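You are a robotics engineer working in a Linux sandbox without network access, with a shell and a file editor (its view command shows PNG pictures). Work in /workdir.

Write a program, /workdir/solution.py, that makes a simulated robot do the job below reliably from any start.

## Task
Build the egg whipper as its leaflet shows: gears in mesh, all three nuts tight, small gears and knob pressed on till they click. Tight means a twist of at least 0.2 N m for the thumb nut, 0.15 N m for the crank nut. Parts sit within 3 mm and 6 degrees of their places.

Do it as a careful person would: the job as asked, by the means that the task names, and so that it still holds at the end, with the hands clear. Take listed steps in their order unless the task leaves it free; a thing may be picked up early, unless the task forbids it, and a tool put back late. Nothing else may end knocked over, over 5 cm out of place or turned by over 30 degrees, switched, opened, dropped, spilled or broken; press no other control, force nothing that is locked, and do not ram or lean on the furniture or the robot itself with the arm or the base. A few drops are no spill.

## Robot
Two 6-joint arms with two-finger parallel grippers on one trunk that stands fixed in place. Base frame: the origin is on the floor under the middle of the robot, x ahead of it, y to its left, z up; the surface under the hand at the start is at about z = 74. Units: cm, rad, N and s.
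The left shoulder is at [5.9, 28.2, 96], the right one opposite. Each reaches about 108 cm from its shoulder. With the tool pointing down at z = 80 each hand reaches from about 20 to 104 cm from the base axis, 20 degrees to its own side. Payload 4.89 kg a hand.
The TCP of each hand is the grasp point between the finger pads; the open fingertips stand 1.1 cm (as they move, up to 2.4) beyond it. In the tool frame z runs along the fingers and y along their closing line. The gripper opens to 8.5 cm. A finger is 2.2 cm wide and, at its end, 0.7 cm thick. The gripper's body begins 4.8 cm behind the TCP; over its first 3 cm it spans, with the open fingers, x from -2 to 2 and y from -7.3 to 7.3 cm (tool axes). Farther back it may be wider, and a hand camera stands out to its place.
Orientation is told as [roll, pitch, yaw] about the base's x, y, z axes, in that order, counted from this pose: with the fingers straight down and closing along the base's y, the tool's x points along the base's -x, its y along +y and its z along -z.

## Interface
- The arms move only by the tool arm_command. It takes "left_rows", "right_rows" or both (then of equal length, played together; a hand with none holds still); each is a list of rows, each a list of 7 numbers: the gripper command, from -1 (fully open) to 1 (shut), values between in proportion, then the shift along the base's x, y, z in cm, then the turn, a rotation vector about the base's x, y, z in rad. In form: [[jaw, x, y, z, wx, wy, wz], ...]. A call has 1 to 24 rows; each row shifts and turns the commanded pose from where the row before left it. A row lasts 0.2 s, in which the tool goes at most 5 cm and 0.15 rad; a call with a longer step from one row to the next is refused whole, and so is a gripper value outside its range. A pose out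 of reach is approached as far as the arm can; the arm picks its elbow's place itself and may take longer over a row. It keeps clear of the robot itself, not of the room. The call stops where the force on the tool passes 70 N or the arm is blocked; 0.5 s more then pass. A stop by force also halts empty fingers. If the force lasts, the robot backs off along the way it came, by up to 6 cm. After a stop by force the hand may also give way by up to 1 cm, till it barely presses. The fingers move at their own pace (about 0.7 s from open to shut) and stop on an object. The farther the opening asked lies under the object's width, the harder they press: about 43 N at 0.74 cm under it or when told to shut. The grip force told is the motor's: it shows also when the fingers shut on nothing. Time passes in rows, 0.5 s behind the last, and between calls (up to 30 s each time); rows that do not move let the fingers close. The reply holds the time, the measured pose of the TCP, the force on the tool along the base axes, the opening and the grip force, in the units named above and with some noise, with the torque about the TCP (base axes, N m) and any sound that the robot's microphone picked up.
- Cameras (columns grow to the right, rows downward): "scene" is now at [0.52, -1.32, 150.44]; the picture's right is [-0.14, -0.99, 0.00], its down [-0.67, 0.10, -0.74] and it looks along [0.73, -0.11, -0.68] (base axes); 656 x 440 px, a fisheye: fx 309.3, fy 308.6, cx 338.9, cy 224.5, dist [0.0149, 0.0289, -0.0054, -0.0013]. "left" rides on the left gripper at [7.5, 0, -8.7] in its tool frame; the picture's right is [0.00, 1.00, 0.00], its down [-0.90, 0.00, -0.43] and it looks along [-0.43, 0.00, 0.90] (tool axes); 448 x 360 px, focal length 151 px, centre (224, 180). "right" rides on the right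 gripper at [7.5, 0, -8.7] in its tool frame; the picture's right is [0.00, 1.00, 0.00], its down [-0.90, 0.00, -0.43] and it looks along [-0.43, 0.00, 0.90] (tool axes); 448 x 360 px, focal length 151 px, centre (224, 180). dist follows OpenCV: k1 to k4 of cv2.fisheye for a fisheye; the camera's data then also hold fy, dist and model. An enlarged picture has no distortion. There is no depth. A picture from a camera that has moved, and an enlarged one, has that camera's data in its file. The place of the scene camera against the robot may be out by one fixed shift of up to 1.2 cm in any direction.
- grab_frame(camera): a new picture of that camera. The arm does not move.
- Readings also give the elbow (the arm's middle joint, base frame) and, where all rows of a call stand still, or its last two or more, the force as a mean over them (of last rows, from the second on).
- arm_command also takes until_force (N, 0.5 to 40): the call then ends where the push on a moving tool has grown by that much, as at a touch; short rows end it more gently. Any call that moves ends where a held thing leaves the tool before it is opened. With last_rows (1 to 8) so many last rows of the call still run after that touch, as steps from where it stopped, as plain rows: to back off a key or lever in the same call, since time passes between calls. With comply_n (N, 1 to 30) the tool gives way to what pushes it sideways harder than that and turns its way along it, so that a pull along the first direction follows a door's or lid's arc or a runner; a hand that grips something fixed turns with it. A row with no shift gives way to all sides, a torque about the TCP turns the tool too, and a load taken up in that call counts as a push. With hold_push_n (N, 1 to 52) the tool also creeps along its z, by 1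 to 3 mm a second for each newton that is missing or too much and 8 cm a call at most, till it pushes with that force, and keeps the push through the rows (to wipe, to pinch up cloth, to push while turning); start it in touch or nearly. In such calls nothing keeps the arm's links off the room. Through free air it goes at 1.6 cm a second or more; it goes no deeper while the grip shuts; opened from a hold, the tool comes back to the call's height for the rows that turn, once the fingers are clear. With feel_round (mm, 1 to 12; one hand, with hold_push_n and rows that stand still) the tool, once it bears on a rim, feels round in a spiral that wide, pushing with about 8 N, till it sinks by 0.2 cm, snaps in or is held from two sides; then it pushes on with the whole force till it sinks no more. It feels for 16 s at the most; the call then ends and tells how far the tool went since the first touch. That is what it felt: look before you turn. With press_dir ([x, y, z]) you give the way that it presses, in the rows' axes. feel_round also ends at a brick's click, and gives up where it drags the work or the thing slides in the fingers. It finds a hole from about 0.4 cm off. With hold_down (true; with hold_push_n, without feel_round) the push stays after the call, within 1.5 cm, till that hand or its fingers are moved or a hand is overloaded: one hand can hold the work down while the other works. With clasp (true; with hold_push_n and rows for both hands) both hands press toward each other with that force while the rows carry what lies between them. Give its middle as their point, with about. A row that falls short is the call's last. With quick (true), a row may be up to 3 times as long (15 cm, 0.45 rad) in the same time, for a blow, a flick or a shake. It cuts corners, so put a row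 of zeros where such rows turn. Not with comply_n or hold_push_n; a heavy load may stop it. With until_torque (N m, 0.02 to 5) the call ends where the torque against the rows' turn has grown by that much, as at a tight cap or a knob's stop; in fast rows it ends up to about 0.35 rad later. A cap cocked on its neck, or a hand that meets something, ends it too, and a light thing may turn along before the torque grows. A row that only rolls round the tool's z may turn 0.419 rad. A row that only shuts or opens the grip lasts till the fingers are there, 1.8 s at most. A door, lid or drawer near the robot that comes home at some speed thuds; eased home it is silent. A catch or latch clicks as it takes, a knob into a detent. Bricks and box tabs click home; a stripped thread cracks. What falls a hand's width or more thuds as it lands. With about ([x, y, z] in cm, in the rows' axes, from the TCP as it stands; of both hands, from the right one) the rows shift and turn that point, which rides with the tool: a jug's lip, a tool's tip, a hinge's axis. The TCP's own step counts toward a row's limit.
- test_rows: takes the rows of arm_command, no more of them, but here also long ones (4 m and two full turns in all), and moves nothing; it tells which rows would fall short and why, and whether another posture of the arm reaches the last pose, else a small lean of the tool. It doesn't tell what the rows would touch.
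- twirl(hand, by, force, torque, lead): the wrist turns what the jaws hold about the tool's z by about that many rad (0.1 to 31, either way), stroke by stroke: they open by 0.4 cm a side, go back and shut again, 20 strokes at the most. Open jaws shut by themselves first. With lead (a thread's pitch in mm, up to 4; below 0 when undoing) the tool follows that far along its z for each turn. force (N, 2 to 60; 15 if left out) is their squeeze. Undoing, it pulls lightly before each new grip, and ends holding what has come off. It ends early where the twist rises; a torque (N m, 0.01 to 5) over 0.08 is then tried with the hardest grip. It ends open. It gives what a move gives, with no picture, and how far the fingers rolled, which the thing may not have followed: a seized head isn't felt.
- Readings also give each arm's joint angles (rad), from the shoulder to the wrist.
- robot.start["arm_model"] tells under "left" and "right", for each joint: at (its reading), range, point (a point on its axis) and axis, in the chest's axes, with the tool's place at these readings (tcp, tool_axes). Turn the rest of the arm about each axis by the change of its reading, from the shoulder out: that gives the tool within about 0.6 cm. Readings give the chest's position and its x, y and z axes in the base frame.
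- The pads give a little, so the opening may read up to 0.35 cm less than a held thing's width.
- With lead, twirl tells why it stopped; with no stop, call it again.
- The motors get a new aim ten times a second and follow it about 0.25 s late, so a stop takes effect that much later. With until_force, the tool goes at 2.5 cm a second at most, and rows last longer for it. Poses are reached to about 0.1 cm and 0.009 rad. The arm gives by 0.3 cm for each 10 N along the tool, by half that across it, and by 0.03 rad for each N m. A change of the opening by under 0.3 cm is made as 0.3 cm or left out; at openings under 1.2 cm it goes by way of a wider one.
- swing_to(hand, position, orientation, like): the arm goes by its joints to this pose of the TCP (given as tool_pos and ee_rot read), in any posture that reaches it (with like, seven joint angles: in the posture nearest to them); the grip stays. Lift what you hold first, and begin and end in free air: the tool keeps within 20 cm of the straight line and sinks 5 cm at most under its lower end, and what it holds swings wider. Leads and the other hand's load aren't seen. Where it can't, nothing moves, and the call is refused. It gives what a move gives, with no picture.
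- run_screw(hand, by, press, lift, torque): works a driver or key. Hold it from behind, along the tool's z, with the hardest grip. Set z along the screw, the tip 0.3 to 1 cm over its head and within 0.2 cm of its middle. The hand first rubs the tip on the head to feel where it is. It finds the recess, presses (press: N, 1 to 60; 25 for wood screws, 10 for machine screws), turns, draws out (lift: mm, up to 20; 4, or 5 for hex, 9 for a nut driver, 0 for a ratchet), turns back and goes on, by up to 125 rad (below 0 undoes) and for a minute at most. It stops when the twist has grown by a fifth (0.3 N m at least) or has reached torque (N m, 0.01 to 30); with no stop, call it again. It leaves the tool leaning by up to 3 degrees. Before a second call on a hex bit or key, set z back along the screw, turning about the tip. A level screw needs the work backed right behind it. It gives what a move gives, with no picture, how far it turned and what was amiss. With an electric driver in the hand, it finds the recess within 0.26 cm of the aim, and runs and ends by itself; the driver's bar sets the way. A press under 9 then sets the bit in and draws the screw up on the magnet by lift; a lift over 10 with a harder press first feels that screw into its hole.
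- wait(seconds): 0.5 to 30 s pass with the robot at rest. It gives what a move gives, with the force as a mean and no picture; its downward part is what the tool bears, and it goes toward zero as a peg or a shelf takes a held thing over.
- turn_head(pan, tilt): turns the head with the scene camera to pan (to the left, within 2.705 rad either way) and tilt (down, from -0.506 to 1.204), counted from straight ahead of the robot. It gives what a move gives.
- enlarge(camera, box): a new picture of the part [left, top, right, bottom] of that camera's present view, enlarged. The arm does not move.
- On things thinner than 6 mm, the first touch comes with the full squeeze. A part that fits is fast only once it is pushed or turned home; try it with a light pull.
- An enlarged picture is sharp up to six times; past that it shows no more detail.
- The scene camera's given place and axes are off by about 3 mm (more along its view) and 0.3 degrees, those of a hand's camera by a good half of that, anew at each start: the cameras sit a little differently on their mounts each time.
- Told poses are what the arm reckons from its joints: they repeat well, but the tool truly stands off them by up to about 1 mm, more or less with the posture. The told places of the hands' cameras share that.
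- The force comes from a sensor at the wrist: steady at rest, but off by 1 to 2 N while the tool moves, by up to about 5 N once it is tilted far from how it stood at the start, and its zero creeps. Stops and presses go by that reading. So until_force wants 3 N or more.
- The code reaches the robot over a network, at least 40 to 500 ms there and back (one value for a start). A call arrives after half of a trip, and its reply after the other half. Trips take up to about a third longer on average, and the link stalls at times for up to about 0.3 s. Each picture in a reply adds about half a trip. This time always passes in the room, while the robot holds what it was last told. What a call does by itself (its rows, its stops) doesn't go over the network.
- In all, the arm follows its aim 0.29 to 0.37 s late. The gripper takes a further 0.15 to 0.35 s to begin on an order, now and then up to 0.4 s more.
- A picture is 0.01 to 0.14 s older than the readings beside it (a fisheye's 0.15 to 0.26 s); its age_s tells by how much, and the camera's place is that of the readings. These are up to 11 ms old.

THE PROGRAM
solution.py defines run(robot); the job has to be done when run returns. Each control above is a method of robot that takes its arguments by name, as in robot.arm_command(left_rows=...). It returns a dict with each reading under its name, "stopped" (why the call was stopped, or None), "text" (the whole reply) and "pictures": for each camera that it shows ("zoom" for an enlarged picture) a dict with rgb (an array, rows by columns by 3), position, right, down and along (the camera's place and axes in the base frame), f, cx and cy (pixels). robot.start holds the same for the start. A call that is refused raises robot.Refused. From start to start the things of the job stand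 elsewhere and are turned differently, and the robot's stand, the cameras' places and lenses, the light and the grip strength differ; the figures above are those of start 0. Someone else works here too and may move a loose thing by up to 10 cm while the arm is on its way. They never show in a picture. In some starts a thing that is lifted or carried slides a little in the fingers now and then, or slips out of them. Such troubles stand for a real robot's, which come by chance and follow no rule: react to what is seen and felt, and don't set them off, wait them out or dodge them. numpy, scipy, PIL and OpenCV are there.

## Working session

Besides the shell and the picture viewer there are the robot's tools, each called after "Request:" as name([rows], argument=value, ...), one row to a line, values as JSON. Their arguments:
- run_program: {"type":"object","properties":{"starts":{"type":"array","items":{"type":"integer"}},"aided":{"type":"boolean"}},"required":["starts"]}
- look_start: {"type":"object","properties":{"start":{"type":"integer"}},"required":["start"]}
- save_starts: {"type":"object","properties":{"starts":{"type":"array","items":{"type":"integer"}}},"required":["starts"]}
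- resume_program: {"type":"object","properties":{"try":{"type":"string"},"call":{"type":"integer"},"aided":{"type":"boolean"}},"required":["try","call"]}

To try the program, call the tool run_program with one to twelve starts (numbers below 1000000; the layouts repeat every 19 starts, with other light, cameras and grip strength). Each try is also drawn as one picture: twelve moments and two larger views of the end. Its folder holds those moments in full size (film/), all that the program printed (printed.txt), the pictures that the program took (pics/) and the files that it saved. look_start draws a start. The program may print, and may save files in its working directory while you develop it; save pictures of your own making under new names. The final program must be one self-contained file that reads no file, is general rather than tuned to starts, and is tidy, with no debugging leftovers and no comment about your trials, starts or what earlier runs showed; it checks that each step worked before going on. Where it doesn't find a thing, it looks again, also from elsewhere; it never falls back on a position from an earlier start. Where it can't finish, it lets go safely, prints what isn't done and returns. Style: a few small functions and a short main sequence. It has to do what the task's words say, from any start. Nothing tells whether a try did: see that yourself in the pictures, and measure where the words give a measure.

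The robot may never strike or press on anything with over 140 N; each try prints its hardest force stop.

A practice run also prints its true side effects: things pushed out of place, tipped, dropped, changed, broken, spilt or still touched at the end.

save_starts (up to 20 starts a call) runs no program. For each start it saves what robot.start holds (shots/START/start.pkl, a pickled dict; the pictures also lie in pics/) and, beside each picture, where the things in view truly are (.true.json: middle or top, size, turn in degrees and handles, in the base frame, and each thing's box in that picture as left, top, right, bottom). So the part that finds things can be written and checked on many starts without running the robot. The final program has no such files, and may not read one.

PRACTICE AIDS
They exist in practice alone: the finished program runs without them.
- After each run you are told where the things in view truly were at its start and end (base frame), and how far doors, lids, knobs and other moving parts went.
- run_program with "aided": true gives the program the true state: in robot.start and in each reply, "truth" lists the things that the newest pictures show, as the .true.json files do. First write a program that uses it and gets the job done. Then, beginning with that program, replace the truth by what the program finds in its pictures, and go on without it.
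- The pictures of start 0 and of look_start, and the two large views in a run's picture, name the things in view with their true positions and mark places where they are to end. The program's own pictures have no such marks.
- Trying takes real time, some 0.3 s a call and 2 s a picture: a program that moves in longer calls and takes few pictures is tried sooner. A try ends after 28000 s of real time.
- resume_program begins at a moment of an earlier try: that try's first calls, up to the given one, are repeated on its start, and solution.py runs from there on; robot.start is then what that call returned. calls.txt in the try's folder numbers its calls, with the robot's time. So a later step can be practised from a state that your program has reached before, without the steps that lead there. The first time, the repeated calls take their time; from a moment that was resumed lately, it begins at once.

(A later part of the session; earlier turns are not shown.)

```bash
cd /workdir && wc -l src/*.py tools/*.py && cat tools/build.sh
```

```text
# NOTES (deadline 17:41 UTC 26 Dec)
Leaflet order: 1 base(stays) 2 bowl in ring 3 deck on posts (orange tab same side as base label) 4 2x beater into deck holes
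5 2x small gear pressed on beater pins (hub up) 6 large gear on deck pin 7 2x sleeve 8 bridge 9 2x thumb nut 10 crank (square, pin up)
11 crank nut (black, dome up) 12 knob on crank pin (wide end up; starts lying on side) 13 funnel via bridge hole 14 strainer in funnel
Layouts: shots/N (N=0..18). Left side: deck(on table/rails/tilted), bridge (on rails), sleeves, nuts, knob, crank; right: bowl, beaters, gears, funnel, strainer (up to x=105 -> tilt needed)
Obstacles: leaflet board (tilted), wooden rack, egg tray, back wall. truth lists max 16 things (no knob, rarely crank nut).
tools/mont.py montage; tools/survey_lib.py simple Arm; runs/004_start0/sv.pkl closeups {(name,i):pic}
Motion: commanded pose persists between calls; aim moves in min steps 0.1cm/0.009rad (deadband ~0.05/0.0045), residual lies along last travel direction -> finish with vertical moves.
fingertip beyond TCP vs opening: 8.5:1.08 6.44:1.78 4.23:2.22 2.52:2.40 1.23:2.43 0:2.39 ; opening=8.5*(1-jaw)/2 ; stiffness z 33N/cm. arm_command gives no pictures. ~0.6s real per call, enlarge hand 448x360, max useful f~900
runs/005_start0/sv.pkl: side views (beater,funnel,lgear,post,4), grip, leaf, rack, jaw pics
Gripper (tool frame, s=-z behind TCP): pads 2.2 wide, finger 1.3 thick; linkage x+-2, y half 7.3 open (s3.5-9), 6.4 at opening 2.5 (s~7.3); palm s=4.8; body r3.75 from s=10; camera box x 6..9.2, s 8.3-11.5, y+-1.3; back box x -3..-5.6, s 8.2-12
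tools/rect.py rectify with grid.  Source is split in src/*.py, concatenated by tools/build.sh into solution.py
## measured geometry (cm). W frame: x along posts, label/tab at -y
base: slab 10.5x7.2 (half) r3 top z1.2; ring ro6.02 ri~5.55 z~1.85; posts x=+-8.2 shoulder r.8 z9.2, post r.4 top z14.4 r.3 (thread from 13.2); label half 3x.6 y-7.8 z.66
deck: half 9.7x6.6 r3, thick~.5; post holes r.455; beater holes (+-2.1,-2) r1.54; funnel hole (3.5,3) r.85; pin (-3.55,3.41) h1.6 r.5 top r.32; tab half 3x.27 y-6.13 h2.0
bridge: half 9.7x2.87 r1.2 centre y1.865 thick .8 (on rails z1.4); post holes r.5; shaft hole r.925; funnel hole r.85
sleeve r.9 (top .85) hole .455 h2.7; nut r1.4(top1.35) hole .42 h1.5; cnut 12-gon r1.25 h1.6 top r.8 (cyl to 1.1)
sgear body r1.62 z1.0, hub r.87 z1.6, hole .42, 12 teeth tip 2.38; lgear body r3.03 z1.6, hub r1.1 z2.2, 20 teeth tip 3.78 (teeth at 0 deg = square face normal), shaft r.8 to z7 (top r.68), square half .45 to 7.9, thread r.3 to 9.07 (top r.22)
crank: square hole half .49 at origin, bar x -1..6.45 half w .98 thick 1, pin x5.55 r.4 top z2.45 r.27. leaflet crank direction ~195deg in W
knob: r1.15 z0..1.6, r1.3 at 2.4, 1.15 at 3.1, top 3.35; hole at z=0 end. beater: collar r1.78 z6.5-7.3, boss r1.48, pin r.39 top 8.5, whisk r1.25 (in rack +0.8)
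funnel rim r2.71/2.45 z5.5-6.6, stem r.7 to z4.2 (in rack +2.8); strainer rim r2.71/2.45 h1.8; bowl rim r6.25-6.32 z7.55
leaflet 42x30 board, top edge z~100.5, 14.5 behind foot; wall ~20 behind leaflet foot; rack top 20.3x5 z81.3 holes -5.85(r1.68),0(r1.68),+6.3(r1.02), feet 8.2x1.6 at +-9.15; eggs r2.2 top~81
    21 src/00_head.py
   117 src/10_geometry.py
   172 src/20_parts.py
   285 src/30_vision.py
   153 src/40_arm.py
   104 src/50_bench.py
   144 src/55_finding.py
   189 src/60_hands.py
   234 src/70_steps.py
    93 tools/dev.py
    52 tools/dry.py
     8 tools/ed.py
    33 tools/load.py
    28 tools/m1.py
    34 tools/m2.py
    22 tools/m3.py
    19 tools/m4.py
    31 tools/meas.py
    22 tools/meas2.py
    42 tools/meas3.py
    41 tools/meas4.py
    75 tools/meas_core.py
    15 tools/mont.py
    20 tools/rect.py
    21 tools/s1.py
    63 tools/s2.py
    14 tools/s3.py
     7 tools/sup.py
    26 tools/survey_lib.py
    21 tools/t1.py
    26 tools/t2.py
     5 tools/t3.py
    18 tools/t4.py
    10 tools/t5.py
    13 tools/t6.py
    22 tools/t7.py
    31 tools/t8.py
    11 tools/vv.py
  2242 total
#!/bin/bash
# usage: build.sh [dev main file]; concatenates src/*.py (+ optional dev tail) into solution.py
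cd /workdir
first=1; : > /tmp/built.py
for f in src/[0-9]*.py "$@"; do [ $first = 1 ] || printf '\n\n' >> /tmp/built.py; first=0; cat $f >> /tmp/built.py; done
python3 -m py_compile /tmp/built.py && cp /tmp/built.py solution.py && wc -l solution.py
```

```bash
cd /workdir && cat src/00_head.py src/10_geometry.py src/20_parts.py
```

```text
"""Build the egg whipper as its leaflet shows.

The parts are found in the head camera's picture. A hand camera then measures each part, first
where it lies and again in the fingers, and measures the place where it is to go. Every seat,
click and twist is checked before the next step. Lengths are in cm, poses are 4 x 4 matrices.
"""
import itertools
from dataclasses import dataclass, field

import cv2
import numpy as np
from numpy import array, pi
from numpy.linalg import inv, norm
from scipy.spatial.transform import Rotation

TABLE = 74.0
UP = array([0.0, 0.0, 1.0])


class Trouble(Exception):
    """A step did not work."""
# ---------------------------------------------------------------- geometry

def unit(v):
    return v / (norm(v, axis=-1, keepdims=True) + 1e-9)


def wrap(angle, period=2 * pi):
    return (angle + period / 2) % period - period / 2


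def pose(place=(0, 0, 0), turn=(0, 0, 0)):
    """One pose or many, from places and rotation vectors."""
    place, turn = np.broadcast_arrays(array(place, float), array(turn, float))
    out = np.zeros(place.shape[:-1] + (4, 4))
    out[..., :3, :3] = Rotation.from_rotvec(turn.reshape(-1, 3).copy()).as_matrix().reshape(place.shape + (3,))
    out[..., :3, 3], out[..., 3, 3] = place, 1
    return out


def spin(yaw):
    return pose(turn=np.multiply.outer(yaw, UP))


def shift(x=0, y=0, z=0):
    return pose((x, y, z))


def turned(frame, vectors):
    return vectors @ np.swapaxes(frame[..., :3, :3], -1, -2)


def moved(frame, points):
    return turned(frame, points) + frame[..., None, :3, 3]


def turn_of(frame):
    return Rotation.from_matrix(frame[..., :3, :3]).as_rotvec()


def yaw_of(frame):
    return np.arctan2(frame[..., 1, 0] - frame[..., 0, 1], frame[..., 0, 0] + frame[..., 1, 1])


def nudged(frame, change):
    """The pose shifted by change[:3] and turned about its own origin by change[3:]."""
    out = pose(turn=change[..., 3:]) @ frame
    out[..., :3, 3] = frame[:3, 3] + change[..., :3]
    return out


def grid(*axes):
    return np.stack(np.meshgrid(*axes, indexing="ij"), -1).reshape(-1, len(axes))


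def block(half_x, half_y, bottom, top, x=0.0, y=0.0, corner=0.0):
    """An upright box with rounded corners."""
    return [x, y, half_x, half_y, corner, bottom, top]


def drum(radius, bottom, top, x=0.0, y=0.0):
    return block(radius, radius, bottom, top, x, y, radius)


def distance(points, blocks):
    """Signed distance from points to the nearest of the blocks."""
    x, y, half_x, half_y, corner, bottom, top = array(blocks, "f4").T
    points = points.astype("f4")
    dx = abs(points[..., :1] - x) - half_x + corner
    dy = abs(points[..., 1:2] - y) - half_y + corner
    flat = np.hypot(dx.clip(0), dy.clip(0)) + np.maximum(dx, dy).clip(max=0) - corner
    tall = np.maximum(bottom - points[..., 2:], points[..., 2:] - top)
    return (np.hypot(flat.clip(0), tall.clip(0)) + np.maximum(flat, tall).clip(max=0)).min(-1)


# An edge is a row: point (3), direction (3), the side from which it shows (3), and, for the
# outline of a round flank, how far it stands off the point as seen from the camera (1).

def ring(radius, z, x=0.0, y=0.0, side=0, count=36, lid=0):
    angle = np.arange(count) * 2 * pi / count
    out = np.c_[np.cos(angle), np.sin(angle), 0 * angle]
    return np.c_[radius * out + [x, y, z], np.cross(UP, out), side * out + lid * UP, 0 * angle]


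def line(start, end, count, side=0):
    start, end = array(start, float), array(end, float)
    along, share = unit(end - start), (np.arange(count)[:, None] + 0.5) / count
    return np.c_[start + share * (end - start), np.tile([*along, *(side * np.cross(along, UP)), 0], (count, 1))]


def flank(radius, bottom, top_radius, top, x=0.0, y=0.0, count=5):
    axis = line((x, y, bottom), (x, y, top), count)[:, :9]
    radii = np.linspace(radius, top_radius, 2 * count + 1)[1::2]
    return np.r_[np.c_[axis, radii], np.c_[axis, -radii]]


def frame_edges(half_x, half_y, z, x=0.0, y=0.0, corner=0.0, side=0, counts=(12, 8)):
    """The outline of a rounded rectangle."""
    rows = []
    for quarter in range(4):
        a, b = (half_y, half_x) if quarter % 2 else (half_x, half_y)
        piece = [line((corner - a, -b, z), (a - corner, -b, z), counts[quarter % 2], side)]
        if corner:
            piece.append(ring(corner, z, a - corner, b - corner, side, 16)[1:4])
        rows.append(placed(shift(x, y) @ spin(quarter * pi / 2), np.vstack(piece)))
    return np.vstack(rows)


def teeth(count, root, tip, z):
    tooth = np.r_[line((root, -0.2, z), (tip - 0.3, -0.19, z), 2), line((root, 0.2, z), (tip - 0.3, 0.19, z), 2),
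                  line((tip, -0.1, z), (tip, 0.1, z), 1)]
    return np.vstack(placed(spin(np.arange(count) * 2 * pi / count), tooth))


def placed(frame, edges):
    stand_off = np.broadcast_to(edges[:, 9:], frame.shape[:-2] + (len(edges), 1))
    return np.concatenate([moved(frame, edges[:, :3]), turned(frame, edges[:, 3:6]),
                           turned(frame, edges[:, 6:9]), stand_off], -1)
# ---------------------------------------------------------------- the parts

@dataclass
class Grip:
    """How the fingers take a thing, in its own frame."""
    point: tuple                 # the middle between the pads
    width: float
    below: float                 # how far the fingertips reach below that point
    yaws: tuple = tuple(np.arange(24) * pi / 12)
    pitches: tuple = (0, -0.2, 0.2, -0.35, 0.35, -0.5, 0.5)
    lean: float = 0.0            # the slope of the faces that the pads lie on


@dataclass(eq=False)
class Kind:
    """What a sort of thing looks like, in its own frame: z up, the origin in its underside."""
    name: str
    blocks: list                 # its solid body
    edges: list
    spots: dict                  # colour name: points that show this colour
    period: float = 0.0          # the range of turns about z that look different; 0 if round
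    rests: list = field(default_factory=lambda: [shift()])
    lean: float = 0.0            # how far it may lean where it lies
    step: float = 0.0            # how finely the table is searched for it; by its size if 0

    def __post_init__(self):
        self.edges = np.vstack(self.edges)
        self.spots = {colour: np.vstack(rows)[:, :3] for colour, rows in self.spots.items()}
        self.height = max(b[6] for b in self.blocks)
        self.radius = max(np.hypot(abs(b[0]) + b[2] - b[4], abs(b[1]) + b[3] - b[4]) + b[4] for b in self.blocks)
        self.step = self.step or np.clip(self.radius / 10, 0.3, 2.0)
        self.middle = next(iter(self.spots.values())).mean(0)
        self.span = norm(self.edges[:, :3] - self.middle, axis=1).max()


POSTS = [(-8.2, 0.0), (8.2, 0.0)]
BEATER_HOLES = [(-2.1, -2.0), (2.1, -2.0)]
SHAFT, FUNNEL_HOLE, CRANK_PIN = (-3.55, 3.41), (3.5, 3.0), (5.55, 0.0)

BASE = Kind(
    "base",
    [block(10.5, 7.2, 0, 1.6, corner=3), *(drum(0.8, 1.6, 9.2, *at) for at in POSTS),
     *(drum(0.4, 9.2, 14.4, *at) for at in POSTS)],
    [frame_edges(10.52, 7.22, 1.32, corner=3), ring(6.06, 2.28), ring(5.79, 2.28),
     frame_edges(3, 0.6, 1.38, y=-7.82, counts=(8, 2))[:10],
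     *(rows for at in POSTS for rows in (ring(0.3, 14.4, *at, count=20), ring(0.4, 14.3, *at, count=20), ring(0.8, 9.2, *at, count=16),
                                         flank(0.4, 9.6, 0.4, 12.8, *at), flank(0.8, 3, 0.8, 9, *at)))],
    {"red": [frame_edges(9.7, 6.5, 1.6, corner=3, counts=(3, 1))[::2], ring(3, 1.6, count=4)],
     "orange": [line((-3, -8.0, 1.38), (3, -8.0, 1.38), 4)]}, 2 * pi)
BOWL = Kind(
    "bowl", [drum(5.5, 0, 0.2), *(drum(0.7, 0, 7.5, *at) for at in ring(5.7, 0, count=20)[:, :2])],
    [ring(6.31, 7.66, count=60), ring(6.17, 7.66, count=60), ring(5.43, 0.35, count=30)],
    {"glass": [ring(3.5, 0.3, count=8), ring(6.18, 7.55, count=12)]})
DECK = Kind(
    "deck",
    [block(9.7, 6.6, 0, 0.5, corner=3), block(3, 0.27, 0.5, 2.5, y=-6.13), drum(0.45, 0.5, 2.1, *SHAFT)],
    [frame_edges(9.7, 6.6, 0.5, corner=3), ring(0.85, 0.5, *FUNNEL_HOLE, count=20),
     frame_edges(3, 0.27, 2.5, y=-6.13, counts=(6, 1)), *(ring(0.455, 0.5, *at, count=16) for at in POSTS),
     *(ring(1.54, 0.5, *at, count=24) for at in BEATER_HOLES)],
    {"white": [frame_edges(8.9, 5.2, 0.5, corner=2, counts=(3, 2))[::2], ring(0.8, 0.5, y=2, count=2)],
     "orange": [line((-3, -6.13, 2.3), (3, -6.13, 2.3), 3)]}, 2 * pi,
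    [shift(z=0.7)], lean=0.1)
BRIDGE = Kind(
    "bridge", [block(9.7, 2.87, 0, 0.8, y=1.865, corner=1.2)],
    [frame_edges(9.7, 2.87, 0.8, y=1.865, corner=1.2, counts=(16, 5)), ring(0.925, 0.8, *SHAFT, count=24),
     ring(0.85, 0.8, *FUNNEL_HOLE, count=24), *(ring(0.5, 0.8, *at, count=20) for at in POSTS)],
    {"slate": [frame_edges(9.0, 2.2, 0.8, y=1.865, counts=(5, 1))]}, 2 * pi, [shift(z=1.0)], lean=0.05)
BEATER = Kind(
    "beater", [drum(1.2, 0, 5.9), drum(1.48, 5.9, 6.5), drum(1.78, 6.5, 7.3), drum(0.39, 7.3, 8.5)],
    [ring(1.78, 7.3, count=48), ring(1.78, 6.5, side=1), ring(0.29, 8.55, count=12), flank(0.39, 7.4, 0.39, 8.3, count=3)],
    {"ivory": [ring(1.2, 7.3, count=8)]}, rests=[shift(), shift(z=0.8)])
SMALL_GEAR = Kind(
    "small gear", [drum(2.3, 0, 0.5), drum(1.62, 0, 1.0), drum(0.87, 1.0, 1.6)],
    [ring(0.87, 1.6), ring(0.42, 1.6, count=24), teeth(12, 1.75, 2.38, 0.6)],
    {"blue": [ring(1.3, 1.0, count=8)]}, pi / 6)
LARGE_GEAR = Kind(
    "large gear", [drum(3.7, 0, 0.8), drum(3.03, 0, 1.6), drum(1.1, 1.6, 2.2), drum(0.8, 2.2, 7.0),
                   drum(0.5, 7.0, 7.9), drum(0.3, 7.9, 9.07)],
    [ring(3.02, 1.7, count=40), ring(0.7, 7.04, count=20), flank(0.8, 2.5, 0.8, 6.8, count=8),
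     ring(0.2, 9.08, count=16), flank(0.3, 8.1, 0.3, 8.9, count=3), teeth(20, 3.15, 3.78, 1.0)],
    {"orange": [ring(2.2, 1.6, count=10)]}, pi / 10)
SQUARE_END = np.vstack([frame_edges(0.45, 0.45, z, side=side, counts=(6, 6)) for z, side in ((7.04, 1), (7.8, 0))])
SLEEVE = Kind(
    "sleeve", [drum(0.88, 0, 2.7)],
    [ring(0.88, 2.7), ring(0.45, 2.7, count=24), flank(0.9, 0.2, 0.9, 2.5), ring(0.88, 0, side=1, count=20)],
    {"grey": [ring(0.66, 2.7, count=4), line((0, 0, 0.2), (0, 0, 1.6), 3)]})
THUMB_NUT = Kind(
    "thumb nut", [drum(1.37, 0.45, 1.5), drum(0.9, 0, 0.45)],
    [ring(1.36, 1.5), ring(0.42, 1.5, count=24), ring(1.37, 0.48, side=1, count=24)],
    {"brass": [ring(0.9, 1.5, count=6)], "dark": [ring(0.1, 1.4, count=2)]})
CRANK = Kind(
    "crank", [block(3.72, 0.98, 0, 1.0, x=2.72), drum(0.4, 1.0, 2.45, *CRANK_PIN)],
    [frame_edges(3.72, 0.98, 1.0, x=2.72, counts=(12, 5)), frame_edges(0.49, 0.49, 1.0, counts=(5, 5)),
     ring(0.27, 2.45, *CRANK_PIN, count=16), flank(0.4, 1.1, 0.4, 2.3, *CRANK_PIN, count=3)],
    {"silver": [line((0.8, 0, 1), (5, 0, 1), 5)]}, 2 * pi)
CRANK_NUT = Kind(
    "crank nut", [drum(1.21, 0.44, 1.16), drum(0.8, 0, 1.56)],
    [ring(1.21, 1.16, side=-1), ring(1.22, 0.44, side=1), flank(1.22, 0.5, 1.22, 1.1, count=2), ring(0.8, 1.56, count=16)],
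    {"black": [ring(0.7, 1.2, count=6)]})
KNOB = Kind(
    "knob", [drum(1.15, 0, 3.3)],
    [flank(1.15, 0.1, 1.15, 1.5), flank(1.17, 1.7, 1.3, 2.4, count=3), flank(1.3, 2.4, 1.15, 3.1, count=3),
     ring(1.15, 0.03, side=1, lid=-1, count=24), ring(1.16, 1.6, side=1, count=16),
     ring(1.12, 3.15, side=1, lid=1, count=24), ring(0.42, 0, lid=-1, count=12)],
    {"brown": [line((0, 0, 0.2), (0, 0, 3.2), 5)], "bare": [placed(pose((1, 0, 1.7), (0, pi / 2, 0)), ring(3.3, 0, count=8))]},
    rests=[pose((-1.7, 0, 1.15), (0, pi / 2 - 0.06, 0))],
    step=0.4)
FUNNEL = Kind(
    "funnel", [drum(0.7, 0, 4.4), drum(1.6, 4.9, 5.5), drum(2.68, 5.6, 6.68)],
    [ring(2.7, 6.68, count=48), ring(2.43, 6.68, count=48), ring(2.66, 5.6, side=1), flank(0.7, 0.1, 0.7, 3.0)],
    {"green": [ring(1.7, 6.3, count=8)]}, rests=[shift(), shift(z=2.8)])
STRAINER = Kind(
    "strainer", [drum(2.69, 0.9, 1.83), drum(2.2, 0, 0.9)],
    [ring(2.71, 1.83, count=48), ring(2.43, 1.83, count=48), ring(2.68, 0.89, side=1)],
    {"yellow": [ring(2.57, 1.8, count=8), ring(0.6, 1.0, count=3)]})

LEAFLET = Kind(
    "leaflet", [block(7.9 - 0.6 * step, 21, 0, 2.2 * step + 1.3, x=7.7 + 0.6 * step) for step in range(12)],
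    [line((0, -21, 0.2), (0, 21, 0.2), 16), line((14.5, -21, 26.5), (14.5, 21, 26.5), 16),
     *(line((0, y, 0.2), (14.5, y, 26.5), 12) for y in (-21, 21))],
    {"paper": [*(line((1, y, 2), (14, y, 25.6), 4) for y in (-19.5, 0, 19.5)), line((0.5, -20, 1), (0.5, 20, 1), 6)],
     "wood": [line((-1.2, -20, 0), (-1.2, 20, 0), 8)]}, pi / 3)
RACK = Kind(
    "rack", [block(10.15, 2.5, 6.3, 7.3), *(block(0.6, 2.2, 0, 6.3, x) for x in (-9.15, 9.15)),
             *(block(0.8, 4.1, 0, 0.9, x) for x in (-9.15, 9.15))],
    [frame_edges(10.15, 2.5, 7.3, counts=(10, 4)), ring(1.68, 7.3, -5.85, count=12), ring(1.68, 7.3, count=12),
     ring(1.02, 7.3, 6.3, count=10), *(frame_edges(0.8, 4.1, 0.6, x, counts=(1, 3)) for x in (-9.15, 9.15))],
    {"wood": [frame_edges(9.5, 2.1, 7.3, counts=(3, 1))],
     "brown": [line((x, -2, 0.5), (x, -2, 4), 3) for x in (-9.15, 9.15)]
     + [line((x, 2, 0.5), (x, 2, 4), 3) for x in (-9.15, 9.15)]}, pi / 3, [spin(-pi / 2), spin(pi / 2)], step=0.7)
EGGS = list(itertools.product((-5.9, 0, 5.9), (-2.93, 2.93)))
EGG_TRAY = Kind(
    "egg tray", [block(9.6, 6.4, 0, 2.6), block(8.2, 5.2, 2.6, 7.0, corner=2.2)],
    [rows for at in EGGS for rows in (flank(1.8, 3.4, 2.2, 4.4, *at, count=2), flank(2.2, 4.4, 1.8, 5.8, *at, count=2),
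                                      ring(2.0, 5.3, *at, side=-1, count=10))],
    {"paper": [ring(1.2, 5.0, *at, count=3) for at in EGGS]}, pi)

WOOD = (0.22, -0.29)
# Lowest and highest brightness, red over green and blue over green: logarithms, taken against the table.
COLOURS = {
    "red": [(-0.7, 0.2, 0.1), (0.1, 0.8, 0.3)], "orange": [(-0.6, 0.12, -0.55), (0.15, 0.5, 0.03)],
    "yellow": [(-0.9, -0.2, -1.1), (0.4, 0.15, -0.25)], "green": [(-1.2, -0.75, -0.35), (-0.3, -0.42, -0.05)],
    "blue": [(-0.9, -0.7, 0.48), (0.0, -0.33, 0.8)], "brown": [(-0.9, 0.04, -0.3), (-0.15, 0.22, -0.04)],
    "white": [(0.2, -0.25, 0.18), (0.7, -0.14, 0.3)], "silver": [(-0.2, -0.25, 0.2), (0.7, -0.13, 0.34)],
    "grey": [(-0.7, -0.25, 0.19), (0.2, -0.12, 0.32)], "slate": [(-0.85, -0.24, 0.2), (-0.3, -0.13, 0.33)],
    "black": [(-1.7, -0.24, 0.2), (-0.5, -0.13, 0.33)], "glass": [(-0.1, -0.22, 0.1), (0.5, -0.08, 0.28)],
    "ivory": [(-0.3, -0.25, 0.16), (0.7, -0.12, 0.3)],
    "bare": [(-0.15, -0.04, -0.05), (0.2, 0.04, 0.06)],
    "brass": [(-0.9, -0.22, -1.1), (0.6, 0.15, 0.15)], "dark": [(-3.0, -0.4, -1.2), (-0.6, 0.5, 0.4)],
    "paper": [(-0.6, -0.22, 0.15), (0.5, -0.08, 0.3)], "wood": [(-0.8, -0.05, -0.1), (0.3, 0.1, 0.08)]}

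PLATES = [BRIDGE, DECK, BASE]

ACROSS = (0, pi)
GRIPS = {
    BOWL: Grip((0, 6.0, 6.6), 0.3, 1.0, pitches=(0,), lean=-0.09),
    DECK: Grip((0, -6.13, 1.7), 0.54, 0.9, ACROSS, (0,)),
    BEATER: Grip((0, 0, 7.0), 3.56, 0.38),
    SMALL_GEAR: Grip((0, 0, 1.4), 1.74, 0.3, pitches=(0, -0.2, 0.2, -0.3, 0.3)),
    LARGE_GEAR: Grip((0, 0, 5.8), 1.6, 1.2),
    SLEEVE: Grip((0, 0, 2.3), 1.8, 0.7),
    BRIDGE: Grip((1.0, 1.865, 0.5), 5.74, 0.45, ACROSS, (0,)),
    THUMB_NUT: Grip((0, 0, 1.0), 2.76, 0.6),
    CRANK: Grip((2.4, 0, 0.7), 1.96, 0.5, ACROSS),
    CRANK_NUT: Grip((0, 0, 0.85), 2.44, 0.6),
    KNOB: Grip((0, 0, 2.3), 2.6, 1.0, pitches=(0, -0.3, 0.3, -0.55, 0.55, -0.68, 0.68, -0.85, 0.85, -1.0, 1.0)),
    FUNNEL: Grip((0, 0, 6.3), 5.4, 0.7),
    STRAINER: Grip((0, 0, 1.5), 5.4, 0.52)}

SEARCH_ORDER = [RACK, BEATER, BEATER, BASE, DECK, BRIDGE, LARGE_GEAR, SMALL_GEAR, SMALL_GEAR, FUNNEL, BOWL, LEAFLET, EGG_TRAY,
                STRAINER, CRANK, THUMB_NUT, THUMB_NUT, SLEEVE, SLEEVE, CRANK_NUT, KNOB]
LEAST_SCORE = {LARGE_GEAR: 0.2, BEATER: 0.65, CRANK: 0.5, THUMB_NUT: 0.6, SLEEVE: 0.5, CRANK_NUT: 0.55, RACK: 0.2}
```

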